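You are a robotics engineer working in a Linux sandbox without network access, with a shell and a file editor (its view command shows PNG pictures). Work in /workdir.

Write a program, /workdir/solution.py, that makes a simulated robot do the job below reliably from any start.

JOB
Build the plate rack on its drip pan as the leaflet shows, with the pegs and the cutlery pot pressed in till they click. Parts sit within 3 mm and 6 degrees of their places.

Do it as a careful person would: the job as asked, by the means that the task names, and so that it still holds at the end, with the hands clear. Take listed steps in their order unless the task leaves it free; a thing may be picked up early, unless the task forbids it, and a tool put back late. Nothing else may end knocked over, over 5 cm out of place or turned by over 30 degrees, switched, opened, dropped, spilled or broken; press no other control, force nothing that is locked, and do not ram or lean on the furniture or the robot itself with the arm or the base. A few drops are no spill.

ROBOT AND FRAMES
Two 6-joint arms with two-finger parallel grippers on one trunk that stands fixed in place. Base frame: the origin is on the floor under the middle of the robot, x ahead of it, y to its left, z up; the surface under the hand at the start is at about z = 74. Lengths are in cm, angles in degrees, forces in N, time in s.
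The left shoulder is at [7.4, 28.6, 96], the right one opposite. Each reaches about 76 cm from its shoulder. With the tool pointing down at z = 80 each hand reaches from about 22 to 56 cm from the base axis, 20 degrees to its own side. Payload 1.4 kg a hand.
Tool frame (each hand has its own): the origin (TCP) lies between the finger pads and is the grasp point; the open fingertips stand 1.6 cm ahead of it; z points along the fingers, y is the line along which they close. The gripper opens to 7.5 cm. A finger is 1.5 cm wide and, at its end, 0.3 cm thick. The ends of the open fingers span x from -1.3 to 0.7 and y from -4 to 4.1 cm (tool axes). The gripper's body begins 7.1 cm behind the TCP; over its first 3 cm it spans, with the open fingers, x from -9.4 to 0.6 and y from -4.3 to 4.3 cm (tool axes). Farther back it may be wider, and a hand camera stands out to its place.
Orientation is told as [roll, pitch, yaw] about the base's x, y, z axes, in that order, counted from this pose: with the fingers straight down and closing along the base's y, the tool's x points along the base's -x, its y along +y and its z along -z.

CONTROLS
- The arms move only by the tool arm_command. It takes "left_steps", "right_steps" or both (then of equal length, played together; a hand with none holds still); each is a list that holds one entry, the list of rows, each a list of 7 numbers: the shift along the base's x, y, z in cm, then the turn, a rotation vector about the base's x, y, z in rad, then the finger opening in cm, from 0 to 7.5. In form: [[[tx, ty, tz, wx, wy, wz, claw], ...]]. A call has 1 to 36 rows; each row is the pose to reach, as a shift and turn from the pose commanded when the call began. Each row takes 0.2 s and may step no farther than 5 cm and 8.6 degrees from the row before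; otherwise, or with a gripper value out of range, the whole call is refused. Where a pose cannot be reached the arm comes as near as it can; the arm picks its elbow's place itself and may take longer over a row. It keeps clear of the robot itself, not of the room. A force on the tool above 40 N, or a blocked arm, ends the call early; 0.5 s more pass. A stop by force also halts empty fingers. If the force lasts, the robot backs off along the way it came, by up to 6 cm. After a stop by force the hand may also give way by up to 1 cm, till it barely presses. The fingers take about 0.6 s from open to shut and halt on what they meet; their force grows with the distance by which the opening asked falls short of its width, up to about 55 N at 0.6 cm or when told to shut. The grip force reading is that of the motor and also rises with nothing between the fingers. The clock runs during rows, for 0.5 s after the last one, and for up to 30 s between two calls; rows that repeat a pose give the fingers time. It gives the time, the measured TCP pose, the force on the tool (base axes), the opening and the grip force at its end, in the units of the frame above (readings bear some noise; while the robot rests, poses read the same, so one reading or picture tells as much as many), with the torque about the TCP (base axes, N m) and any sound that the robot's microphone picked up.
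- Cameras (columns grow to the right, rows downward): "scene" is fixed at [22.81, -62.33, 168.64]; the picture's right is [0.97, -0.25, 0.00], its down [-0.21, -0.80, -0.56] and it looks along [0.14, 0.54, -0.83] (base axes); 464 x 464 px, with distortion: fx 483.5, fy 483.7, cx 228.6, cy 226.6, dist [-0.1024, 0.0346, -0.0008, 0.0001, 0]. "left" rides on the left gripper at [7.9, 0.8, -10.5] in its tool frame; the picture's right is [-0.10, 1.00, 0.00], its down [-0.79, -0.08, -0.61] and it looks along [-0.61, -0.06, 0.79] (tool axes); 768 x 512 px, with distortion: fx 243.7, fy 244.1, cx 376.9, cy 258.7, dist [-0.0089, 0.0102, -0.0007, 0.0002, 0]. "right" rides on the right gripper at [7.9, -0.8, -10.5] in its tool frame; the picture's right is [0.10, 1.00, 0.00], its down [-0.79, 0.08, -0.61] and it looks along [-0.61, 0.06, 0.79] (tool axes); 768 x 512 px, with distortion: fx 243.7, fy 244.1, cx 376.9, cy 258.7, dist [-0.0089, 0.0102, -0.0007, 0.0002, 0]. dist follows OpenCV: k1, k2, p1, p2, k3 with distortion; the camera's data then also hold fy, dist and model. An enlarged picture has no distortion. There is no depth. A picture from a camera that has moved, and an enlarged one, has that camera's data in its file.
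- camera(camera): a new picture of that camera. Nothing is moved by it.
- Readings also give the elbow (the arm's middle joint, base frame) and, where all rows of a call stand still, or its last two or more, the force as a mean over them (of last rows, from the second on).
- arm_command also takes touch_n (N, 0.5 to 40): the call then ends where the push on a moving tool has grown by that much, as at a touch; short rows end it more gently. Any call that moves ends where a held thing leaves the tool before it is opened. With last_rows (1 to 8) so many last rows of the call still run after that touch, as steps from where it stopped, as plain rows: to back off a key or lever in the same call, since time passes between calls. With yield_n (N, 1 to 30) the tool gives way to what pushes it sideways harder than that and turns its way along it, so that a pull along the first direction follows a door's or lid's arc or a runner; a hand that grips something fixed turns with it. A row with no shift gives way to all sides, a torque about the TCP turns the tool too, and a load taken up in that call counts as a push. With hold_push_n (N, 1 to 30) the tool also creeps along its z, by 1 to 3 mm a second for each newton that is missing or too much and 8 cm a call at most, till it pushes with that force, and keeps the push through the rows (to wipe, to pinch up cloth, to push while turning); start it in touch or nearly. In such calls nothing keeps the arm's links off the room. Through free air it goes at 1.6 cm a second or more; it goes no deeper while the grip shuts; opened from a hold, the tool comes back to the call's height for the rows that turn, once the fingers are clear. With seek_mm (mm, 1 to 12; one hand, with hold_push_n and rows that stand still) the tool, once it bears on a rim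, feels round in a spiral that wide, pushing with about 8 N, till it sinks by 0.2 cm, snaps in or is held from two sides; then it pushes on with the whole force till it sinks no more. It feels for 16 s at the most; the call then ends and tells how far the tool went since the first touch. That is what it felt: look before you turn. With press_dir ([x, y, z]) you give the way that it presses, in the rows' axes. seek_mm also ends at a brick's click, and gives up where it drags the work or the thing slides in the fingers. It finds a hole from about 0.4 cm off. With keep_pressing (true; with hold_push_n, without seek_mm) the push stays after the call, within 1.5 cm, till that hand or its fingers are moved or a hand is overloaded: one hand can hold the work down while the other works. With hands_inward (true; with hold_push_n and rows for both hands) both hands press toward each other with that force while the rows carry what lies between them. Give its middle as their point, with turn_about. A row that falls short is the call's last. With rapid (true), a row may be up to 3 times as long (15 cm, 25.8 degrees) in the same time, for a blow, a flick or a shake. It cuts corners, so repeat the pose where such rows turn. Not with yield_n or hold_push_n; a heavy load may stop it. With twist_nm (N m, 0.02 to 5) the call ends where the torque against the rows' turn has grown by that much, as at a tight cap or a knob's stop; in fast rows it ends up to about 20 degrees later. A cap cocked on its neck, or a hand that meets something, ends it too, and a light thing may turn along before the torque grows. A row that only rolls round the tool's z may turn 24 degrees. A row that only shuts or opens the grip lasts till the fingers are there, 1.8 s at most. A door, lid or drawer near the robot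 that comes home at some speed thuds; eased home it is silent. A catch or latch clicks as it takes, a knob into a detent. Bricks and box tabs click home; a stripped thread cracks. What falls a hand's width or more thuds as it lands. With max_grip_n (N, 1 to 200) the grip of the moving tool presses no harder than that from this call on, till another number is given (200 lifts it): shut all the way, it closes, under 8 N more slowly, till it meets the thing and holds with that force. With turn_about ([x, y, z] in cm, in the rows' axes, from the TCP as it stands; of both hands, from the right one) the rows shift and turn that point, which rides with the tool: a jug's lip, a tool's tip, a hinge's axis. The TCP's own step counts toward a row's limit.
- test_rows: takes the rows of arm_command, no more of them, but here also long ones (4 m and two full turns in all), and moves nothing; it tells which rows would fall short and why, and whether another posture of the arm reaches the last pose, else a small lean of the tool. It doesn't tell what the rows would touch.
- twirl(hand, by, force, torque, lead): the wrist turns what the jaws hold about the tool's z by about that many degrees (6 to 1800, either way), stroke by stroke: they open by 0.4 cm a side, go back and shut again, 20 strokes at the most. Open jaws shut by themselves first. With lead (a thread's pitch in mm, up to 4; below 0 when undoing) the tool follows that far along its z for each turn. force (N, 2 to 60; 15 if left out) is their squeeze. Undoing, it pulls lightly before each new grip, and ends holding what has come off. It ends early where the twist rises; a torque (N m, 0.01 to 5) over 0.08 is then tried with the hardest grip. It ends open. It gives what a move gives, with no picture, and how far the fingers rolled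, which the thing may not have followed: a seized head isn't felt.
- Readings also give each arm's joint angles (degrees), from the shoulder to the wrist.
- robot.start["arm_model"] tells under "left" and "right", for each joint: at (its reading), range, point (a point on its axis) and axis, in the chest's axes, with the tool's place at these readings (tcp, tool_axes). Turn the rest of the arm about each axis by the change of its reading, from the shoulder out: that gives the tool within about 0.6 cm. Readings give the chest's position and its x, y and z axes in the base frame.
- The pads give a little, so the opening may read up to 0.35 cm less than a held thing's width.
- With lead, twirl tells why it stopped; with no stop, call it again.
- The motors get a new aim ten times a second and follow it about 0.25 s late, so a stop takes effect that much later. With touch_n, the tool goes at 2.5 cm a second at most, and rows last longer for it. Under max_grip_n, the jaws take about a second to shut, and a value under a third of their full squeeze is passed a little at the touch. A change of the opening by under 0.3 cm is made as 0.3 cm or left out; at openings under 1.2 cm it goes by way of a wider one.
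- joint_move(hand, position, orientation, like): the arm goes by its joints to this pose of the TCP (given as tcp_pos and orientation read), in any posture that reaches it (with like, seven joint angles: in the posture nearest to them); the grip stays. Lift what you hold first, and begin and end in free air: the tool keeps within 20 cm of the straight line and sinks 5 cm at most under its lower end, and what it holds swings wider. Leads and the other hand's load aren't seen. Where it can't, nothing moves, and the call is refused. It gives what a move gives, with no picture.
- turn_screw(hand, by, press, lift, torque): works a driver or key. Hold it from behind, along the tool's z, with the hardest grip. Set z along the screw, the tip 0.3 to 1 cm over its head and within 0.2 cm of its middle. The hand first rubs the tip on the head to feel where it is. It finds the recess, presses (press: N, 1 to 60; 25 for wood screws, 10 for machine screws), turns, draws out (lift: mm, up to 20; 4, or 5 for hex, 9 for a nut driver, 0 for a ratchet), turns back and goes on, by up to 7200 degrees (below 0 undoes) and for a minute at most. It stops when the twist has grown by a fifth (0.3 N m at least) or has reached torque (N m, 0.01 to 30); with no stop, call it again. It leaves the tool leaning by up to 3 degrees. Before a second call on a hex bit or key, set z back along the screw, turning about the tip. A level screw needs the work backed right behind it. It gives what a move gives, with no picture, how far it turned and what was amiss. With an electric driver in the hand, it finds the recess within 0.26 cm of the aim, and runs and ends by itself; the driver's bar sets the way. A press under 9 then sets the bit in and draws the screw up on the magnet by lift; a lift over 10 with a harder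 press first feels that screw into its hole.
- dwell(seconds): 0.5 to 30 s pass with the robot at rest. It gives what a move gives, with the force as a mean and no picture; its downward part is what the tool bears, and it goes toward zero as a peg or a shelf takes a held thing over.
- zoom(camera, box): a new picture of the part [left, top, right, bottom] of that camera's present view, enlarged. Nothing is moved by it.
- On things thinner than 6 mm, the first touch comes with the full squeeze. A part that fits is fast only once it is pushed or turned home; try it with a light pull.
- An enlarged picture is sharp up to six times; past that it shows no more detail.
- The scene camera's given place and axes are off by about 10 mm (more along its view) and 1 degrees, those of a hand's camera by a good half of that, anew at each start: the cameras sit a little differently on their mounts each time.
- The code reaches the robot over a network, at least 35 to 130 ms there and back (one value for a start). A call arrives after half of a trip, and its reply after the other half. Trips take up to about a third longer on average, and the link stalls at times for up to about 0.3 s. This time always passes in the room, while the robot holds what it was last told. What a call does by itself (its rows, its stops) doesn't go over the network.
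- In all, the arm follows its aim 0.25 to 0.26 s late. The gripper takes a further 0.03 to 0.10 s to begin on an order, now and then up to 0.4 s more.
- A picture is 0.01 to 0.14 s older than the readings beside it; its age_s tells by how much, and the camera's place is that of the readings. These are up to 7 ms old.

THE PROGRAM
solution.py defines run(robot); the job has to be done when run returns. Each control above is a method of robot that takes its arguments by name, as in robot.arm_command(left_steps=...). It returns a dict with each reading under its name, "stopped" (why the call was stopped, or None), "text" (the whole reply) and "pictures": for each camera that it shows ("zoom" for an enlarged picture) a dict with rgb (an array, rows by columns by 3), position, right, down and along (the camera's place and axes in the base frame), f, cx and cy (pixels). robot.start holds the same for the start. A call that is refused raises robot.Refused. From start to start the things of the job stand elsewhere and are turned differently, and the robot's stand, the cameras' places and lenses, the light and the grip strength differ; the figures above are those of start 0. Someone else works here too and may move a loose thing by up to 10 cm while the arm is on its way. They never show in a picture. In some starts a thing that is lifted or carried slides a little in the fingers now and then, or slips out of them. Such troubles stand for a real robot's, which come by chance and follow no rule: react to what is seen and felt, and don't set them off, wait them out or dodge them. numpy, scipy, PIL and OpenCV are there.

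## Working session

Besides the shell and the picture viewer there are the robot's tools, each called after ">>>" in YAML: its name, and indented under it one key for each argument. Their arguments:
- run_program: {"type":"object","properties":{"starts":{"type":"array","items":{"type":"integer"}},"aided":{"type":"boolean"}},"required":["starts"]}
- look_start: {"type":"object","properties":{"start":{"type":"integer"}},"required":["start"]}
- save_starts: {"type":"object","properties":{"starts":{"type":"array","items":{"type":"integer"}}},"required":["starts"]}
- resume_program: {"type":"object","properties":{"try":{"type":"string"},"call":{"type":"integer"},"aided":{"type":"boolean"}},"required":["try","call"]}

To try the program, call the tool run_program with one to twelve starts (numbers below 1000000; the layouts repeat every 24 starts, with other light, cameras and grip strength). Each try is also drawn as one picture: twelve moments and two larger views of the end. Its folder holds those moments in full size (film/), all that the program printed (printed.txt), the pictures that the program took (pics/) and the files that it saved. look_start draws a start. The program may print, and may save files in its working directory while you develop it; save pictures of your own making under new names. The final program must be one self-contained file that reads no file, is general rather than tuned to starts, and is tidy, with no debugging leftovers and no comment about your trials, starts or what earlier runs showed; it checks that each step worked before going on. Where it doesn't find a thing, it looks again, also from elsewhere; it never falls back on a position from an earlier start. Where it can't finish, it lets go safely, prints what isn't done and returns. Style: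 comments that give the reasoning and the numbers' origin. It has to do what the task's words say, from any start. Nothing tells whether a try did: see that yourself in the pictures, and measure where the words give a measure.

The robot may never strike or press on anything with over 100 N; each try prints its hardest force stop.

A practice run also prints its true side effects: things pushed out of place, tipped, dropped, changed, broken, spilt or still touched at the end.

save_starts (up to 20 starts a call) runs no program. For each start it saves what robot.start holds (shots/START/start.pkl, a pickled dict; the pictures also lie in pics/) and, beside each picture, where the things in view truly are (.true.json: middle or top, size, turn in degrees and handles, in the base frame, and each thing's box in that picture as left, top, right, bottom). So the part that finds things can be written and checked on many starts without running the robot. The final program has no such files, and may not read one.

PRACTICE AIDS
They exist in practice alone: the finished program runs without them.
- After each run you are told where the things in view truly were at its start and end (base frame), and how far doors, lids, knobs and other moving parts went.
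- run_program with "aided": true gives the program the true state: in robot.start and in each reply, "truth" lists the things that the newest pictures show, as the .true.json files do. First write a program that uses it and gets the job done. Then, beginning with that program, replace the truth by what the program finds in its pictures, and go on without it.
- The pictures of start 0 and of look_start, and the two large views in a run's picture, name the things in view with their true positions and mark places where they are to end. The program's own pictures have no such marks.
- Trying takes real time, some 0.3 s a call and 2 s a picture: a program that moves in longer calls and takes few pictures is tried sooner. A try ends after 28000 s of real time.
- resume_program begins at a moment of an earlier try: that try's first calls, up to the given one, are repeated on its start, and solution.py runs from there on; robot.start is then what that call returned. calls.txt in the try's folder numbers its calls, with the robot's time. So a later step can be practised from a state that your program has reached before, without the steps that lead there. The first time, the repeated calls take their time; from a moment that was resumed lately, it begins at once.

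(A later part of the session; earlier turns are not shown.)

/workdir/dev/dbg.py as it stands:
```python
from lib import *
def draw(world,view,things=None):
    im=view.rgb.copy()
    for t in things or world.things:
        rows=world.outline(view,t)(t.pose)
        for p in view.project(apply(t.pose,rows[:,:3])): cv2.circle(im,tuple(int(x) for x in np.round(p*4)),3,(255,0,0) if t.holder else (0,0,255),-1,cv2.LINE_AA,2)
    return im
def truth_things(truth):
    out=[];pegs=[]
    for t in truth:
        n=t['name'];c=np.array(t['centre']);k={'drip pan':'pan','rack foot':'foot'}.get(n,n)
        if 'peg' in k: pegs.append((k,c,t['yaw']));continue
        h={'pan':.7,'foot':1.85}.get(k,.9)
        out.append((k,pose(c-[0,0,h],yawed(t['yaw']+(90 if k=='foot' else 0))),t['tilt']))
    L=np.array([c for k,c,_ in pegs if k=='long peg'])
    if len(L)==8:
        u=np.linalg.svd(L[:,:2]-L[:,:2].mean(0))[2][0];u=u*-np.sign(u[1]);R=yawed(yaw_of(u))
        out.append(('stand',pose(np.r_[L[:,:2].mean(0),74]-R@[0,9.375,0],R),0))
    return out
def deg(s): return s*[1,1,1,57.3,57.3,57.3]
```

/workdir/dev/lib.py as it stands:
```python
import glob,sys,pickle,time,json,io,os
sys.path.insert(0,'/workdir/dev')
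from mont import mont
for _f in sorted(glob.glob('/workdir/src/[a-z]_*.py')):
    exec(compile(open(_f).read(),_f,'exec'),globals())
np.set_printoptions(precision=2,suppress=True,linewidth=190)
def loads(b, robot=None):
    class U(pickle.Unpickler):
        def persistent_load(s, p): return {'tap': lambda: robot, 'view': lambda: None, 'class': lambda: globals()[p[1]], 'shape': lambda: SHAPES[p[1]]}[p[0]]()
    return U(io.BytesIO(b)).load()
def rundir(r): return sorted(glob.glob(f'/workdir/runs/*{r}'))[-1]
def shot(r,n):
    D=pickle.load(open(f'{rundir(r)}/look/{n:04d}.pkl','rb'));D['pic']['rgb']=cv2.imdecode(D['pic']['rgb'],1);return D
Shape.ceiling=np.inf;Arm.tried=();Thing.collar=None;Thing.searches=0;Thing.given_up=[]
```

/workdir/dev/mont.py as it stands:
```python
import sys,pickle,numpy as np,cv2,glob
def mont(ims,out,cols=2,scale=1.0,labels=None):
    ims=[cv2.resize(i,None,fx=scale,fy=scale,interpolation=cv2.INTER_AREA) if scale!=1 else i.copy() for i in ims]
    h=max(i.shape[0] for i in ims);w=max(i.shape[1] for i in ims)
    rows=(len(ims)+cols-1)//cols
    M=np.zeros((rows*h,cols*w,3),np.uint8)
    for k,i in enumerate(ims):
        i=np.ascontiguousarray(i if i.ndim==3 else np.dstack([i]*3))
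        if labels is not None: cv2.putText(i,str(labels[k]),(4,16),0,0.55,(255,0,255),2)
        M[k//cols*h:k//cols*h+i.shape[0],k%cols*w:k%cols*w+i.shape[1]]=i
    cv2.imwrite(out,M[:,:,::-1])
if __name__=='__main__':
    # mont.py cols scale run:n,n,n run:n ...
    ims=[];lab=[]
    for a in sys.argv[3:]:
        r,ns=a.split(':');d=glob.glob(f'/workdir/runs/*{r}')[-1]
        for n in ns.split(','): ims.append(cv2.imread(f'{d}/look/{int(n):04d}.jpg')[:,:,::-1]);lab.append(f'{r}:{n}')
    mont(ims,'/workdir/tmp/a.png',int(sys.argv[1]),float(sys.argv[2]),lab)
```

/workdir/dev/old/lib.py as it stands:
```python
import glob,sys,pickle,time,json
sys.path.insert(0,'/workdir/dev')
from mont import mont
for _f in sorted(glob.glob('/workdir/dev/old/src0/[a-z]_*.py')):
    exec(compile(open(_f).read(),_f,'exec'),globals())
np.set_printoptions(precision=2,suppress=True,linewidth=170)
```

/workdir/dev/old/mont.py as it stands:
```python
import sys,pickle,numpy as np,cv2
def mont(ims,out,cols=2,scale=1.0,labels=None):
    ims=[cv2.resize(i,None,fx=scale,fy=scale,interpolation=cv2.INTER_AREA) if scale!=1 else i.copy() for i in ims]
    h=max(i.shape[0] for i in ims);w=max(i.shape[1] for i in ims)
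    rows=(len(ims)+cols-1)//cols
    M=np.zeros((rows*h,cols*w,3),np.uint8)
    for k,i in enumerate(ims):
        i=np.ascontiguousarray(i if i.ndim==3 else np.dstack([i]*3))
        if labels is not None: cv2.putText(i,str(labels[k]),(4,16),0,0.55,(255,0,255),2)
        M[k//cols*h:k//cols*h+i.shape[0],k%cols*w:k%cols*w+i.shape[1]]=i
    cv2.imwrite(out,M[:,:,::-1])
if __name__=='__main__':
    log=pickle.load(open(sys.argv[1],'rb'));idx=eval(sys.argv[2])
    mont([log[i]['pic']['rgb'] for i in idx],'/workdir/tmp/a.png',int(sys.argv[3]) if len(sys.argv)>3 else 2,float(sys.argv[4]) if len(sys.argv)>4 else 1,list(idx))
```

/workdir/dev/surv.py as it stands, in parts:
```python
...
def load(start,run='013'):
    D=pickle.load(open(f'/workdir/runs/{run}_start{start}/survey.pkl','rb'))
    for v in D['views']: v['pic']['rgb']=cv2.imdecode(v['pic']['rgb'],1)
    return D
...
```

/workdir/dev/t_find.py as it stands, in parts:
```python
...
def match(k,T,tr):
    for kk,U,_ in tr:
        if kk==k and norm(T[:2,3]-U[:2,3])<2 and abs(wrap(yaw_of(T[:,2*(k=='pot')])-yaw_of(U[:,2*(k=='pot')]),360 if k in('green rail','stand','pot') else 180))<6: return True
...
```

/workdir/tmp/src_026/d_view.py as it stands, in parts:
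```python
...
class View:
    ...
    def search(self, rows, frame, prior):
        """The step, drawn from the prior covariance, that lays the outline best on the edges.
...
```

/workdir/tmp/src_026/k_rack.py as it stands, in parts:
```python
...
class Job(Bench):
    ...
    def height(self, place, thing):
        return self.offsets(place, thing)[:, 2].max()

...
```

View /workdir/runs/026_start101/film.png

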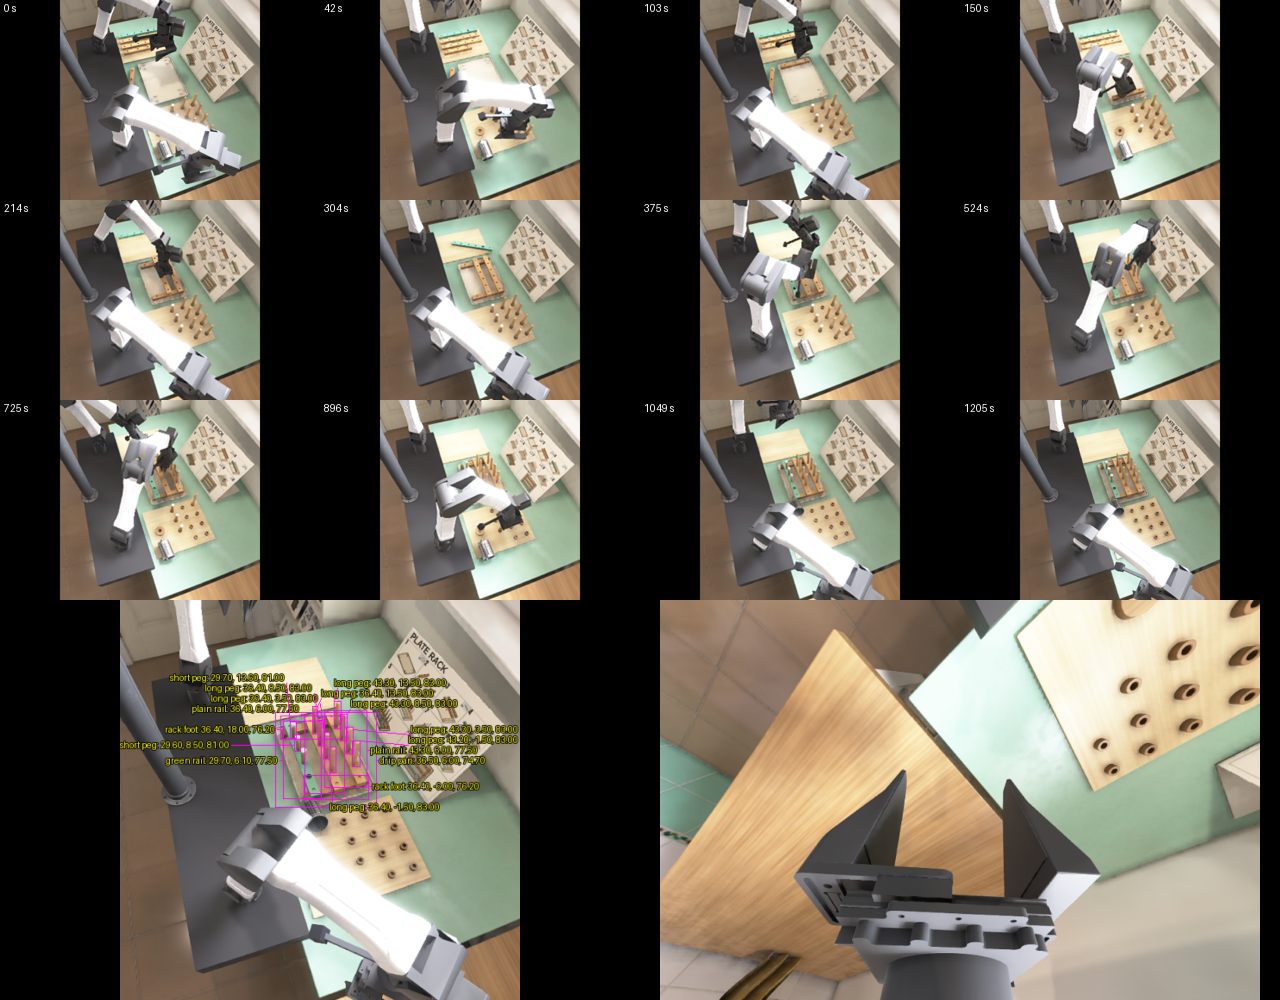

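```bash
cd /workdir; sed -n 664,700p runs/026_start101/log.txt | cut -c1-200; ls runs/026_start101/look | awk -F. '$1>=610 && $1<=661 && $2=="jpg"{printf $1+0","}'; ls runs/026_start101/film; python - <<'E'
import pickle,numpy as np
C=pickle.load(open('/workdir/runs/026_start101/calls.pkl','rb'))
for i in range(621,627):
    n,k,o=C[i-1]
    print(i,n,{a:o.get(a) for a in ('t','right_tcp_pos','right_orientation','right_grip_width','right_ft_force')})
    if i==624: print(np.round(k['right_steps'][0],2)); print(o['text'][:400])
E
```

```text
[613] t939 fetch pot in hole 4 of the front rail
[613] t939 choose pot in hole 4 of the front rail
   choose -> (right pot [0.  0.  6.6]z[ 0.72  0.   -0.69])  
[613] t939 pick right pot [0.  0.  6.6]z[ 0.72  0.   -0.69]
  [616] look r st+71/70:0.06 po+59/62:0.55
  [617] steer [-0.55  0.09  0.22] -> [-0.13 -0.06 -0.11] F [-1.7  2.   0.6] play -0.14
  [619] look r st+60/57:0.07 po+62/62:0.05
  [620] steer [0.11 0.16 0.23] -> [ 0.03 -0.06 -0.03] F [1.4 0.8 0.9] play 0.14
  [623] look r st+64/63:0.07 po*+67/67:0.12
   pick -> None inhand [-0.17 -0.02  0.06  0.1  -1.45 -0.24] w 5.61 
   fetch -> pot  
[623] t959 fit pot in hole 4 of the front rail pot
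  [624] STOP/SOUND stopped in row 21 (right hand): the held thing left the tool; the commanded pose is now the measured one ['heard: thud']
[624] t964 recover the right arm stopped: stopped in row 21 (right hand): the held thing left the tool; the commanded pose is now the measured one
[624] t964 lose pot
[626] t967 survey
  [629] look l RK+64/62:0.06 gr+64/78:0.03 pl+71/77:0.05 pl+74/77:0.04 fo+72/72:0.03 fo+65/65:0.10 pa+62/64:0.06 st+70/68:0.11
  [631] look l RK+70/61:0.07 gr+79/75:0.03 pl+76/73:0.04 pl+78/71:0.01 fo+59/59:0.02 fo+66/66:0.04 pa+49/50:0.03 st+71/72:0.02
  [633] look l RK+64/65:0.13 gr+60/78:0.04 pl+74/69:0.04 pl+66/67:0.01 fo+68/68:0.05 pa+62/65:0.03 st+68/66:0.02
  [635] look l RK+70/71:0.11 pl+73/73:0.04 pa+74/79:0.07
  [637] look l RK+67/65:0.08 gr+69/77:0.02 pl+73/76:0.03 pl+71/75:0.01 fo+63/63:0.02 fo+73/73:0.03 pa+61/68:0.04 st+71/72:0.06
  [639] look l RK+64/51:0.09 pl+71/60:0.02 pl+73/71:0.03 fo+72/72:0.01 pa+64/68:0.09
  [641] look l 
  [643] look l RK+75/75:0.28 pa+75/75:0.06
  [645] look r RK+60/61:0.07 gr+65/80:0.02 pl+65/77:0.03 pl+72/72:0.01 fo+57/57:0.02 fo+78/78:0.01 pa+57/65:0.04 st+70/67:0.05
  [647] look r RK+65/55:0.08 gr+75/73:0.03 pl+75/76:0.01 pl+75/74:0.01 fo+58/58:0.02 fo+64/64:0.02 pa+43/45:0.04 st+72/71:0.03
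  [649] look r RK+62/63:0.13 gr+62/77:0.01 pl+75/75:0.02 pl+66/75:0.01 fo+55/55:0.02 fo+72/72:0.01 pa+60/67:0.03 st+76/64:0.02
  [651] look r RK+71/75:0.08 pl+78/75:0.03 fo+68/68:0.01 pa+75/84:0.05 st+71/65:0.05
  [653] look r RK+60/56:0.05 gr+66/65:0.01 pl+70/70:0.03 pl+70/74:0.01 fo+56/56:0.02 pa+53/61:0.03 st+70/67:0.01
  [655] look r RK+58/55:0.13 gr+59/72:0.04 pl+70/64:0.04 pl+73/70:0.02 fo+54/54:0.02 pa+56/64:0.03 st+71/66:0.02
  [657] look r RK+61/58:0.08 pl+73/75:0.02 fo+69/69:0.02 pa+68/73:0.05 st+72/72:0.02
  [659] look r st+60/65:0.06
  [661] look r st+67/70:0.09
   survey -> ..  cpu 7
  find pot False [ 24.7 -25.2  76.2]z[0. 0. 1.]  cpu 7
[661] t1021 survey
  [663] look l RK+67/59:0.07 gr+79/79:0.01 pl+76/78:0.01 pl+71/71:0.01 fo+64/64:0.02 fo+65/65:0.06 pa+51/54:0.04 st+69/67:0.02
616,619,623,629,631,633,635,637,639,641,643,645,647,649,651,653,655,657,659,661,00_0s.png
01_42s.png
02_103s.png
03_150s.png
04_214s.png
05_304s.png
06_375s.png
07_524s.png
08_725s.png
09_896s.png
10_1049s.png
11_1205s.png
621 arm_command {'t': 957.6, 'right_tcp_pos': [23.04, -38.48, 77.25], 'right_orientation': [2.9, 43.0, -81.0], 'right_grip_width': 5.61, 'right_ft_force': [0.6, -1.4, 1.3]}
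622 arm_command {'t': 959.0, 'right_tcp_pos': [23.07, -38.54, 79.94], 'right_orientation': [3.4, 42.3, -80.8], 'right_grip_width': 5.61, 'right_ft_force': [1.7, -1.5, -2.8]}
623 zoom {'t': None, 'right_tcp_pos': None, 'right_orientation': None, 'right_grip_width': None, 'right_ft_force': None}
624 arm_command {'t': 964.4, 'right_tcp_pos': [29.72, -14.36, 91.97], 'right_orientation': [26.5, -26.0, 22.3], 'right_grip_width': 0.0, 'right_ft_force': [-2.7, 0.6, 0.0]}
[[ 4.800e-01  2.900e-01  3.100e-01 -2.000e-02 -3.000e-02  3.000e-02
   0.000e+00]
 [ 1.440e+00  1.060e+00  1.230e+00 -5.000e-02 -9.000e-02  1.000e-01
   0.000e+00]
 [ 2.530e+00  2.170e+00  2.400e+00 -8.000e-02 -1.700e-01  1.800e-01
   0.000e+00]
 [ 3.480e+00  3.440e+00  3.580e+00 -1.100e-01 -2.500e-01  2.600e-01
   0.000e+00]
 [ 4.270e+00  4.850e+00  4.750e+00 -1.400e-01 -3.300e-01  3.400e-01
   0.000e+00]
 [ 4.890e+00  6.360e+00  5.920e+00 -1.600e-01 -4.100e-01  4.300e-01
   0.000e+00]
 [ 5.330e+00  7.960e+00  7.080e+00 -1.700e-01 -4.900e-01  5.100e-01
   0.000e+00]
 [ 5.580e+00  9.620e+00  8.230e+00 -1.800e-01 -5.700e-01  5.900e-01
   0.000e+00]
 [ 5.630e+00  1.131e+01  9.360e+00 -1.800e-01 -6.600e-01  6.700e-01
   0.000e+00]
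 [ 5.500e+00  1.302e+01  1.047e+01 -1.800e-01 -7.500e-01  7.500e-01
   0.000e+00]
 [ 5.180e+00  1.472e+01  1.156e+01 -1.800e-01 -8.300e-01  8.300e-01
   0.000e+00]
 [ 4.670e+00  1.640e+01  1.262e+01 -1.700e-01 -9.200e-01  9.100e-01
   0.000e+00]
 [ 4.140e+00  1.770e+01  1.345e+01 -1.600e-01 -9.900e-01  9.700e-01
   0.000e+00]
 [ 3.830e+00  1.834e+01  1.386e+01 -1.500e-01 -1.030e+00  1.000e+00
   0.000e+00]
 [ 4.060e+00  1.866e+01  1.363e+01 -1.600e-01 -1.060e+00  1.040e+00
   0.000e+00]
 [ 4.530e+00  1.937e+01  1.318e+01 -1.800e-01 -1.110e+00  1.110e+00
   0.000e+00]
 [ 5.130e+00  2.035e+01  1.269e+01 -1.900e-01 -1.170e+00  1.200e+00
   0.000e+00]
 [ 5.710e+00  2.145e+01  1.228e+01 -2.100e-01 -1.240e+00  1.300e+00
   0.000e+00]
 [ 6.270e+00  2.268e+01  1.194e+01 -2.200e-01 -1.320e+00  1.380e+00
   0.000e+00]
 [ 6.780e+00  2.404e+01  1.170e+01 -2.400e-01 -1.390e+00  1.470e+00
   0.000e+00]
 [ 7.220e+00  2.554e+01  1.154e+01 -2.500e-01 -1.470e+00  1.560e+00
   0.000e+00]
 [ 7.560e+00  2.718e+01  1.147e+01 -2.600e-01 -1.550e+00  1.640e+00
   0.000e+00]
 [ 7.790e+00  2.894e+01  1.150e+01 -2.800e-01 -1.640e+00  1.710e+00
   0.000e+00]
 [ 7.880e+00  3.083e+01  1.163e+01 -2.900e-01 -1.730e+00  1.790e+00
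   0.000e+00]
 [ 7.800e+00  3.284e+01  1.186e+01 -3.000e-01 -1.820e+00  1.850e+00
   0.000e+00]
 [ 7.530e+00  3.494e+01  1.220e+01 -3.100e-01 -1.920e+00  1.920e+00
   0.000e+00]
 [ 7.160e+00  3.668e+01  1.255e+01 -3.200e-01 -2.000e+00  1.960e+00
   0.000e+00]
 [ 6.920e+00  3.757e+01  1.276e+01 -3.300e-01 -2.040e+00  1.980e+00
   0.000e+00]]
t: 964.4
left_tcp_pos: [22.17, 52.14, 99.23]
left_orientation: [0.7, -11.5, 54.1]
left_ft_force: [-0.7, -0.7, -0.2]
left_torque: [0.01, 0.02, -0.01]
left_grip_width: 7.48
left_gripper_force: 0.0
left_joint angles: [-53.4, -0.6, 0.0, 101.5, 67.6, 90.9, 0.6]
left_elbow: [6.98, 31.41, 122.41]
right_tcp_pos: [29.72, -14.36, 91.97]
right_orientation: [26.5, -26.0, 22.3]
right_ft_force: [-2.7, 0.6, 0.0]
625 arm_command {'t': 965.5, 'right_tcp_pos': [29.72, -14.35, 91.96], 'right_orientation': [26.5, -26.0, 22.3], 'right_grip_width': 2.0, 'right_ft_force': [-0.5, -0.4, -0.6]}
626 arm_command {'t': 967.4, 'right_tcp_pos': [28.49, -18.46, 97.58], 'right_orientation': [26.1, -25.8, 22.6], 'right_grip_width': 2.0, 'right_ft_force': [-2.6, 0.6, -1.5]}
```

```bash
cd /workdir; python dev/mont.py 3 0.7 026_start101:623,645,647,649,651,653,655,657,633
```

```text
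(no output)
```

View /workdir/tmp/a.png

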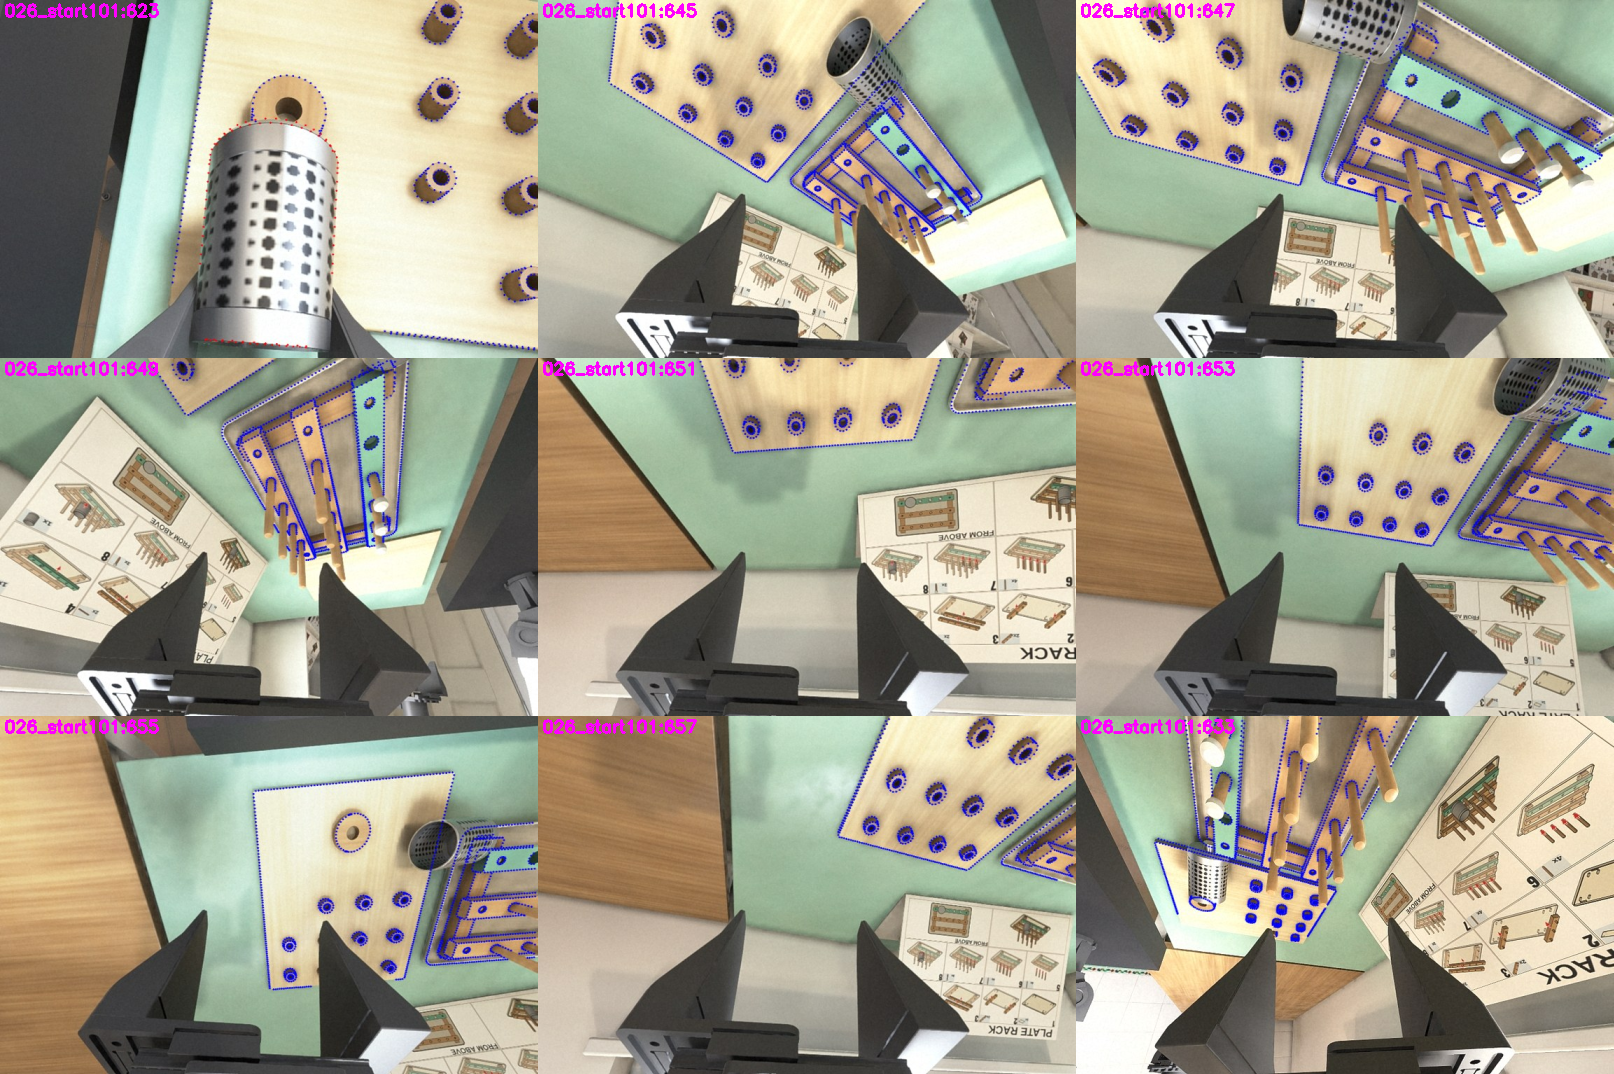

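```bash
cd /workdir; n=$(grep -n "fit long peg in hole 2 of the middle" runs/026_start111/log.txt | cut -d: -f1); sed -n "$n,$((n+110))p" runs/026_start111/log.txt | cut -c1-170 | grep -v "look l"; for r in runs/026_*; do echo $r $(grep -c "heard: snap" $r/log.txt); done
```

```text
[544] t744 fit long peg in hole 2 of the middle rail long peg
  [546] look r RK+65/64:0.14 gr+67/81:0.05 pl+71/69:0.02 pl+64/57:0.03 fo+68/68:0.02 fo+70/70:0.01 pa+57/59:0.03 st+34/34:0.03 lo*+65/53:0.03
[546] t749 post_witness long peg in hole 2 of the middle rail long peg
   post_witness -> left [22.4  2.3 90. ]z[ 0.62 -0.24 -0.75] 
  [550] look r RK+71/68:0.03 gr+78/78:0.02 pl+71/66:0.03 pl+72/63:0.01 fo+62/62:0.02 fo+73/73:0.01 pa+68/72:0.02 lo*+58/62:0.43
  [552] steer [ 0.07 -0.19  0.38] -> [-0.18 -0.02 -0.07] F [ 1.6  0.9 -0.2] play -0.14
  [553] look r RK+71/68:0.06 gr+78/80:0.04 pl+72/67:0.01 pl+73/65:0.01 fo+69/69:0.02 fo+73/73:0.01 pa+69/72:0.01 lo*+56/43:0.06
  [555] steer [-0.27  0.02 -0.07] -> [0.16 0.01 0.09] F [-2.4 -2.   0.5] play 0.14
  [556] look r RK+71/67:0.05 gr+78/77:0.03 pl+72/68:0.02 pl+72/59:0.01 fo+68/68:0.03 fo+72/72:0.01 pa+69/74:0.01 lo*+54/36:0.01
  [558] steer [0.19 0.   0.13] -> [ 0.13 -0.01  0.03] F [-1.8 -2.7 -0.3] play -0.13
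  [559] look r RK+71/68:0.04 gr+78/77:0.03 pl+72/67:0.01 pl+73/61:0.00 fo+67/67:0.03 fo+74/74:0.01 pa+69/74:0.01 lo*+55/38:0.01
  [561] steer [ 0.14 -0.03  0.03] -> [ 0.01  0.01 -0.  ] F [0.7 0.3 0.6] play -0.14
  [562] look r RK+71/68:0.05 gr+78/78:0.03 pl+72/68:0.01 pl+72/63:0.01 fo+54/54:0.03 fo+72/72:0.01 pa+70/74:0.01 lo*+56/49:0.40
   line_up -> None [[0.06, -0.05, 1.65]] tilt 0.2 F [0.7 0.3 0.6] cpu 7
  [564] steer* [ 0.05 -0.01  0.95] -> [ 0.02 -0.03  0.18] F [-1.2  0.5  3.5] play -0.11
  [565] steer* [ 0.02 -0.03  0.51] -> [-0.01 -0.05  0.21] F [-1.4 -1.3  3.6] play -0.14
  [566] steer* [-0.01 -0.05  0.54] -> [-0.01 -0.05  0.38] F [-0.3 -0.3  7.6] play -0.04
  [567] steer* [-0.01 -0.05  0.71] -> [-0.01 -0.08  0.53] F [ 0.2  0.7 12.2] play -0.14
  [568] look r RK+70/65:0.15 gr+78/80:0.03 pl+70/62:0.03 pl+73/63:0.01 fo+66/66:0.01 fo+73/73:0.01 pa+67/71:0.01 lo*+57/57:0.08
   lower -> True [[0.03, -0.02, 0.47]] tilt 0.6 F [ 0.2  0.7 12.2] 
  [570] push 7 miss [ 0.05  0.01  0.06  0.08 -0.01 -0.26] F [-1.74 -1.28  8.5 ]
  [571] look r RK+69/64:0.05 gr+78/81:0.01 pl+69/59:0.02 pl+73/65:0.01 fo+68/68:0.01 fo+72/72:0.01 pa+67/72:0.01 lo*+55/55:0.01
  [573] push 13 miss [ 0.05  0.01 -0.24  0.01 -0.08 -0.17] F [-0.11 -0.08  8.92]
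  [574] look r RK+70/65:0.04 gr+78/80:0.01 pl+69/61:0.02 pl+74/65:0.01 fo+66/66:0.01 fo+72/72:0.00 pa+67/72:0.01 lo*+54/54:0.09
  [576] push 18 miss [ 0.02 -0.03 -0.18  0.    0.17 -0.36] F [ 1.27  0.53 18.7 ]
  [577] look r RK+70/66:0.05 gr+78/80:0.03 pl+71/65:0.02 pl+74/65:0.01 fo+67/67:0.01 fo+69/69:0.00 pa+67/71:0.00 lo*+58/58:0.04
  [579] push 22 miss [-0.08 -0.01 -0.08  0.    0.25 -0.26] F [ 0.8  -0.65 22.59]
  [580] look r RK+70/67:0.16 gr+78/79:0.04 pl+71/66:0.02 pl+74/65:0.00 fo+64/64:0.01 fo+69/69:0.00 pa+67/71:0.01 lo*+57/57:0.02
  [582] push 26 miss [-0.08 -0.   -0.11  0.15  0.3  -0.18] F [ 1.5  -0.69 26.05]
  [583] look r RK+71/68:0.20 gr+79/81:0.05 pl+71/66:0.02 pl+74/65:0.01 fo+64/64:0.01 fo+71/71:0.00 pa+69/73:0.01 lo*+55/55:0.01
  [585] push 30 miss [-0.12 -0.02 -0.29 -0.31  0.62 -0.21] F [ 0.14 -0.91 25.89]
  [586] look r RK+71/68:0.42 gr+79/82:0.09 pl+72/66:0.03 pl+75/66:0.02 fo+63/63:0.01 fo+70/70:0.01 pa+69/74:0.02 lo*+55/55:0.01
  [588] push 34 miss [-0.1   0.03 -0.16  0.04  0.47 -0.2 ] F [ 0.92 -0.77 33.65]
  [589] look r RK+71/68:0.34 gr+80/82:0.08 pl+72/65:0.03 pl+75/65:0.01 fo+65/65:0.00 fo+71/71:0.01 pa+69/74:0.02 lo*+56/56:0.00
  [591] steer* [ 0.01 -0.02 -0.  ] -> [0.07 0.06 0.32] F [-1.6 -2.3  7.3] play -0.14
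  [591] push 0 miss [ 0.07  0.06  0.32  0.08 -0.03 -0.22] F [-1.6 -2.3  7.3]
   press -> False [[0.07, 0.07, 0.39]] tilt 0.1 F [-1.6 -2.3  7.3] cpu 8
  [592] push 7 miss [ 0.09  0.06  0.06  0.16 -0.17 -0.25] F [-1.72 -1.65  8.58]
  [593] look r RK+70/67:0.30 gr+79/80:0.05 pl+72/66:0.02 pl+74/66:0.01 fo+60/60:0.01 fo+72/72:0.00 pa+68/73:0.03 lo*+55/55:0.02
  [595] push 13 miss [ 0.01  0.05  0.01  0.07  0.11 -0.29] F [-0.12 -0.53 15.  ]
  [596] look r RK+70/67:0.09 gr+78/81:0.03 pl+71/66:0.01 pl+74/65:0.01 fo+63/63:0.00 fo+70/70:0.00 pa+68/73:0.03 lo*+56/56:0.01
  [598] push 18 miss [-0.02  0.05 -0.    0.3  -0.07 -0.31] F [ 0.86  0.16 20.7 ]
  [599] look r RK+70/66:0.13 gr+78/80:0.03 pl+71/66:0.01 pl+74/65:0.01 fo+62/62:0.00 fo+70/70:0.01 pa+66/73:0.03 lo*+54/54:0.01
  [601] push 22 miss [-0.1   0.04 -0.08  0.12  0.26 -0.25] F [ 0.4  -0.22 22.6 ]
  [602] look r RK+70/66:0.15 gr+78/80:0.05 pl+71/65:0.01 pl+74/65:0.01 fo+63/63:0.00 fo+70/70:0.01 pa+66/73:0.03 lo*+54/54:0.01
  [604] push 26 miss [-0.13 -0.04 -0.14  0.08  0.3  -0.27] F [ 0.84 -0.02 26.51]
  [605] look r RK+70/66:0.21 gr+79/82:0.05 pl+71/65:0.02 pl+74/66:0.01 fo+63/63:0.00 fo+70/70:0.01 pa+67/73:0.04 lo*+55/55:0.00
  [607] push 30 miss [-0.19 -0.   -0.27  0.19  0.56 -0.27] F [ 1.94 -0.59 29.7 ]
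  [608] look r RK+70/66:0.42 gr+78/81:0.09 pl+71/65:0.03 pl+74/65:0.02 fo+63/63:0.00 fo+72/72:0.01 pa+66/73:0.04 lo*+56/56:0.00
  [610] push 34 miss [-0.09  0.09 -0.08  0.31  0.52 -0.38] F [ 1.35  0.05 37.15]
  [611] look r RK+70/65:0.27 gr+80/82:0.07 pl+72/65:0.02 pl+75/65:0.02 fo+65/65:0.01 fo+72/72:0.01 pa+67/74:0.04 lo*+56/56:0.01
  [613] steer* [ 0.01 -0.03 -0.  ] -> [-0.04  0.02  0.28] F [ 1.5 -0.3  8.9] play -0.14
  [613] push 0 miss [-0.04  0.02  0.28  0.18 -0.02 -0.27] F [ 1.5 -0.3  8.9]
   press -> False [[-0.04, 0.05, 0.31]] tilt 0.2 F [ 1.5 -0.3  8.9] cpu 8
  [614] push 7 miss [ 0.12  0.08  0.06  0.07 -0.17 -0.24] F [ 0.65 -0.07 10.82]
  [615] look r RK+70/65:0.27 gr+79/80:0.06 pl+72/65:0.03 pl+74/65:0.01 fo+61/61:0.01 fo+69/69:0.00 pa+67/73:0.05 lo*+56/56:0.00
  [617] push 13 miss [ 0.02  0.09  0.04  0.04 -0.19 -0.17] F [ 1.06 -0.93 14.64]
  [618] look r RK+69/64:0.19 gr+78/80:0.05 pl+71/65:0.02 pl+74/64:0.01 fo+63/63:0.01 fo+70/70:0.01 pa+67/73:0.05 lo*+54/54:0.01
  [620] push 18 miss [ 0.04  0.13  0.03 -0.02 -0.16 -0.11] F [ 0.97 -0.3  20.17]
  [621] look r RK+69/64:0.23 gr+79/82:0.05 pl+71/65:0.02 pl+74/65:0.02 fo+62/62:0.01 fo+70/70:0.01 pa+68/73:0.05 lo*+54/54:0.00
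  [623] push 22 miss [-0.06 -0.01 -0.07  0.16 -0.05 -0.27] F [ 1.06 -0.13 22.17]
  [624] look r RK+68/64:0.17 gr+78/80:0.05 pl+70/64:0.02 pl+73/64:0.01 fo+63/63:0.01 fo+67/67:0.01 pa+67/73:0.05 lo*+56/56:0.01
  [626] push 26 miss [-0.07 -0.   -0.14 -0.14  0.28 -0.39] F [ 0.34 -1.29 25.23]
  [627] look r RK+69/64:0.25 gr+78/80:0.06 pl+71/65:0.02 pl+74/66:0.02 fo+62/62:0.01 fo+73/73:0.01 pa+67/73:0.05 lo*+54/54:0.00
  [629] push 30 miss [-0.05  0.01 -0.24 -0.02  0.56 -0.35] F [ 0.86 -1.07 28.14]
  [630] look r RK+69/64:0.37 gr+79/82:0.09 pl+72/65:0.03 pl+75/65:0.03 fo+63/63:0.00 fo+73/73:0.01 pa+68/74:0.05 lo*+58/58:0.01
  [632] push 34 miss [-0.01  0.03 -0.06  0.22  0.36 -0.35] F [ 1.9   0.04 36.74]
  [633] look r RK+68/62:0.27 gr+79/82:0.06 pl+71/65:0.03 pl+74/66:0.03 fo+64/64:0.00 fo+70/70:0.01 pa+66/73:0.06 lo*+56/56:0.01
  [635] steer* [ 0.12 -0.08 -0.  ] -> [ 0.07 -0.01  0.21] F [-1.5 -1.   6.4] play -0.14
  [635] push 0 miss [ 0.07 -0.01  0.21  0.05 -0.06 -0.2 ] F [-1.5 -1.   6.4]
   press -> False [[-0.07, 0.06, 0.25]] tilt 0.1 F [-1.5 -1.   6.4] cpu 8
  [636] push 7 miss [-0.11  0.07  0.05  0.41  0.17 -0.43] F [ 0.42  1.64 13.21]
  [637] look r RK+68/62:0.21 gr+78/80:0.04 pl+71/64:0.03 pl+75/66:0.02 fo+64/64:0.02 fo+70/70:0.01 pa+65/72:0.06 lo*+55/55:0.00
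  [639] push 13 miss [-0.17  0.12  0.06  0.51  0.31 -0.29] F [ 1.    0.89 16.15]
  [640] look r RK+68/63:0.15 gr+79/82:0.03 pl+71/64:0.03 pl+75/66:0.02 fo+64/64:0.01 fo+70/70:0.01 pa+65/72:0.06 lo*+55/55:0.02
  [642] push 18 miss [-0.12  0.17  0.03  0.33  0.52 -0.41] F [-0.79 -1.18 18.99]
  [643] look r RK+69/63:0.17 gr+79/82:0.04 pl+72/65:0.03 pl+75/65:0.02 fo+64/64:0.01 fo+71/71:0.01 pa+64/72:0.05 lo*+54/54:0.02
  [645] push 22 miss [-0.21  0.12 -0.06  0.13  0.7  -0.32] F [ 0.35  0.04 22.54]
  [646] look r RK+69/63:0.13 gr+79/82:0.05 pl+71/64:0.02 pl+75/64:0.02 fo+67/67:0.01 fo+71/71:0.01 pa+66/73:0.06 lo*+55/55:0.02
runs/026_start100 12
runs/026_start101 11
runs/026_start102 12
runs/026_start103 12
runs/026_start104 12
runs/026_start105 12
runs/026_start106 12
runs/026_start107 12
runs/026_start108 12
runs/026_start109 12
runs/026_start110 0
runs/026_start111 11
```

```bash
cd /workdir; python dev/mont.py 2 1 026_start111:569,568,594,593; cd dev; python relook.py 026_start111 569,572,575,578,594,597,616 | grep -v "rail\|foot\|pan "
```

```text
569 before 
   picture 
   RK         +77/77 n765 [ 0.02 -0.03  0.05 -0.06  0.02 -0.03] sd [0.03 0.01 0.02 0.08 0.07 0.06] 
   stand      +65/64 n338 [ 0.   -0.02  0.05  0.04 -0.06 -0.03] sd [0.02 0.02 0.02 0.06 0.05 0.05] 
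   pot        +65/65 n40 [-0.01 -0.03  0.03 -0.    0.02  0.  ] sd [0.02 0.02 0.02 0.13 0.07 0.07] 
   long peg   +61/49 n44 [-0.02 -0.05  0.05 -0.03  0.02 -0.01] sd [0.03 0.02 0.03 0.15 0.2  2.38] 
572 before 
   picture 
   RK         +76/76 n765 [ 0.02 -0.02  0.05 -0.06  0.02 -0.03] sd [0.03 0.01 0.02 0.08 0.07 0.06] 
   stand      +65/63 n338 [ 0.   -0.03  0.04  0.04 -0.06 -0.03] sd [0.02 0.02 0.02 0.06 0.05 0.05] 
   pot        +64/64 n40 [-0.01 -0.03  0.03 -0.    0.02  0.  ] sd [0.02 0.02 0.02 0.13 0.07 0.07] 
   long peg   +61/50 n44 [-0.01 -0.02  0.01 -0.24  0.12 -0.01] sd [0.03 0.01 0.03 0.16 0.18 2.39] 
575 before 
   picture 
   RK         +76/76 n760 [ 0.01 -0.03  0.05 -0.06  0.01 -0.03] sd [0.03 0.01 0.02 0.08 0.07 0.06] 
   stand      +65/64 n338 [-0.   -0.02  0.04  0.04 -0.06 -0.02] sd [0.02 0.02 0.02 0.06 0.05 0.05] 
   pot        +64/64 n40 [-0.01 -0.03  0.03 -0.    0.02  0.  ] sd [0.02 0.02 0.02 0.13 0.07 0.07] 
   long peg   +66/63 n40 [ 0.02  0.03  0.01  0.23 -0.12 -0.01] sd [0.03 0.01 0.03 0.16 0.18 2.39] 
578 before 
   picture 
   RK         +76/77 n754 [ 0.01 -0.02  0.04 -0.05  0.02 -0.03] sd [0.03 0.01 0.02 0.08 0.07 0.06] 
   stand      +65/64 n338 [-0.   -0.02  0.04  0.03 -0.05 -0.03] sd [0.02 0.02 0.02 0.06 0.05 0.05] 
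   pot        +65/65 n40 [-0.01 -0.03  0.03 -0.    0.01 -0.  ] sd [0.02 0.02 0.02 0.13 0.07 0.07] 
   long peg   +67/78 n41 [-0.   -0.01  0.04 -0.13  0.06 -0.  ] sd [0.03 0.01 0.03 0.15 0.17 2.39] 
594 before 
   picture 
   RK         +75/75 n759 [-0.01 -0.    0.02 -0.1   0.01 -0.04] sd [0.03 0.01 0.02 0.08 0.07 0.06] 
   stand      +65/65 n338 [-0.01 -0.03  0.02  0.03 -0.03 -0.03] sd [0.02 0.02 0.01 0.05 0.05 0.05] 
   pot        +65/65 n40 [-0.01 -0.03  0.02 -0.    0.01  0.  ] sd [0.02 0.02 0.02 0.13 0.07 0.07] 
   long peg   +68/76 n40 [ 0.01  0.02 -0.01 -0.3   0.14 -0.01] sd [0.03 0.01 0.03 0.16 0.18 2.43] 
597 before 
   picture 
   RK         +75/75 n760 [-0.01  0.    0.01 -0.1   0.02 -0.04] sd [0.03 0.01 0.02 0.08 0.07 0.06] 
   stand      +65/65 n338 [-0.01 -0.02  0.02  0.03 -0.02 -0.02] sd [0.02 0.02 0.01 0.05 0.05 0.05] 
   pot        +66/66 n40 [-0.01 -0.02  0.02 -0.    0.    0.  ] sd [0.02 0.02 0.02 0.13 0.07 0.07] 
   long peg   +68/76 n40 [ 0.01  0.01  0.01 -0.05  0.02  0.  ] sd [0.03 0.01 0.03 0.16 0.18 2.44] 
616 before 
   picture 
   RK         +75/74 n761 [-0.04  0.01 -0.01 -0.12  0.01 -0.05] sd [0.03 0.01 0.02 0.08 0.07 0.06] 
   stand      +66/65 n338 [-0.02 -0.03  0.    0.01 -0.   -0.02] sd [0.02 0.02 0.01 0.05 0.05 0.05] 
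   pot        +67/67 n40 [-0.02 -0.02  0.    0.    0.    0.  ] sd [0.02 0.02 0.02 0.13 0.07 0.07] 
   long peg   +67/79 n40 [-0.01 -0.01 -0.01 -0.27  0.13 -0.  ] sd [0.03 0.01 0.03 0.16 0.18 2.48] 
```

View /workdir/tmp/a.png

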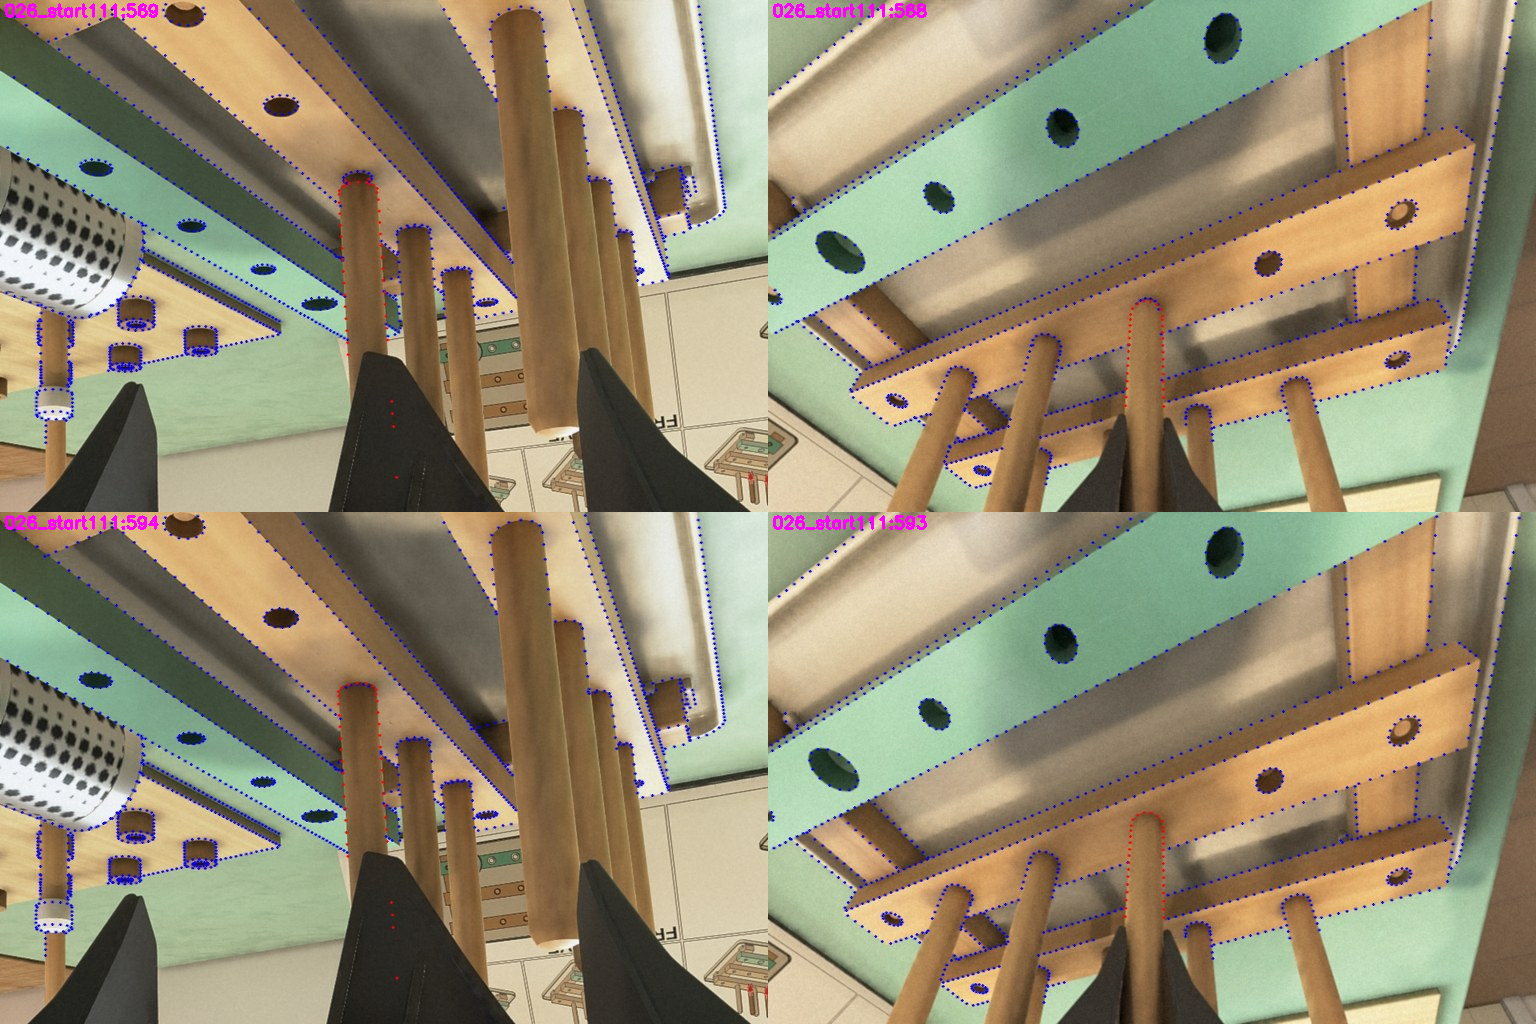

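```bash
cd /workdir/dev; export OMP_NUM_THREADS=1 OPENBLAS_NUM_THREADS=1; cat > ../tmp/heights.py <<'E'
import sys,glob,os,re
sys.path.insert(0,'/workdir/dev')
from lib import *
out={'peg':[],'pot':[]}
for r in sorted(glob.glob('/workdir/runs/02[356]_*')):
    cur=None;L=open(r+'/log.txt').read().splitlines()
    for i,l in enumerate(L):
        m=re.search(r'\] t\d+ fit (.*? in hole \d of the \w+ rail)',l)
        if m: cur=m.group(1);seq=[];heard=False
        if not cur: continue
        if 'heard: snap' in l: heard=True
        m=re.match(r'\s*\[(\d+)\] push (\d+)',l)
        if m and m.group(2)!='0' and not heard:
            ns=[int(x.group(1)) for x in (re.match(r'\s*\[(\d+)\] look',y) for y in L[i+1:i+3]) if x]
            if ns and len(seq)<14:
                try: job=loads(pickle.load(open(f'{r}/look/{ns[-1]:04d}.pkl','rb'))['post'])
                except Exception as e: continue
                p=[p for p in job.places if p.name==cur][0];t=[t for t in job.world.things if t.holder]
                if t: seq.append((int(m.group(2)),job.height(p,t[0]),len(ns)))
        if 'fit ->' in l or 'recover' in l:
            if 'fit ->' in l and not heard: print(r[-12:],cur,' '.join('%d:%.2f'%s[:2] for s in seq))
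            elif heard: out['peg' if 'peg' in cur else 'pot']+=[(*s,r[-12:],cur) for s in seq]
            cur=None
for k,v in out.items():
    h=np.array([x[1] for x in v]);print(k,len(h),np.percentile(h,[0,1,5,25,50,75,95]).round(2));print(sorted(v,key=lambda x:x[1])[:8])
E
python ../tmp/heights.py
```

```text
/023_start27 short peg in hole 2 of the front rail 7:0.44 13:0.13 18:0.01 22:0.01 26:0.01 30:0.01 34:-0.01 7:0.01 13:0.01 18:0.01 22:-0.00 26:-0.01 30:-0.02 34:-0.02
/023_start32 short peg in hole 3 of the front rail 7:0.91 13:0.54 18:0.16 22:0.03 26:0.02 30:0.02 34:0.03 7:0.05 13:0.04 18:0.03 22:0.03 26:0.03 30:0.03 34:0.03
/025_start17 short peg in hole 1 of the front rail 7:0.45 13:0.16 18:0.00 22:0.01 26:-0.01 30:-0.00 34:-0.34 7:-0.30 13:-0.27 18:-0.22 22:-0.21 26:-0.25 30:-0.19 34:-0.29
/025_start18 short peg in hole 1 of the front rail 7:0.45 13:0.15 18:0.04 22:0.03 26:0.03 30:-0.29 34:-0.54 7:-0.53 13:-0.53 18:-0.54 22:-0.09 26:0.46 30:0.13 34:0.03
026_start111 long peg in hole 2 of the middle rail 7:0.46 13:0.16 18:0.07 22:0.07 26:0.07 30:0.07 34:0.07 7:0.07 13:0.07 18:0.06 22:0.05 26:0.05 30:0.04 34:0.03
peg 593 [0.01 0.1  0.22 0.41 0.45 0.5  0.8 ]
[(13, np.float64(0.011663718330183315), 2, '/023_start48', 'long peg in hole 4 of the middle rail'), (13, np.float64(0.05144176811366208), 2, '/025_start23', 'long peg in hole 4 of the back rail'), (13, np.float64(0.05567449756476606), 2, '026_start101', 'long peg in hole 3 of the back rail'), (13, np.float64(0.060785225333830795), 2, '/025_start16', 'long peg in hole 4 of the middle rail'), (13, np.float64(0.07641270218638851), 2, '026_start101', 'long peg in hole 2 of the middle rail'), (13, np.float64(0.07891225481945696), 2, '026_start101', 'long peg in hole 4 of the back rail'), (13, np.float64(0.09766936006606386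), 2, '026_start106', 'long peg in hole 2 of the back rail'), (13, np.float64(0.1029873783241868), 2, '026_start108', 'long peg in hole 2 of the back rail')]
pot 91 [0.02 0.04 0.05 0.08 0.1  0.12 0.14]
[(18, np.float64(0.023806005425726084), 2, '/025_start15', 'pot in hole 4 of the front rail'), (13, np.float64(0.04430282893731885), 2, '/023_start48', 'pot in hole 4 of the front rail'), (26, np.float64(0.0468341546411466), 2, '/023_start34', 'pot in hole 4 of the front rail'), (18, np.float64(0.047166880429415414), 2, '/025_start19', 'pot in hole 4 of the front rail'), (13, np.float64(0.047710279298939895), 2, '/025_start15', 'pot in hole 4 of the front rail'), (18, np.float64(0.053693759705325306), 2, '/023_start34', 'pot in hole 4 of the front rail'), (22, np.float64(0.05395316791648952), 2, '/023_start34', 'pot in hole 4 of the front rail'), (22, np.float64(0.05498881039072501), 2, '/025_start20', 'pot in hole 4 of the front rail')]
```

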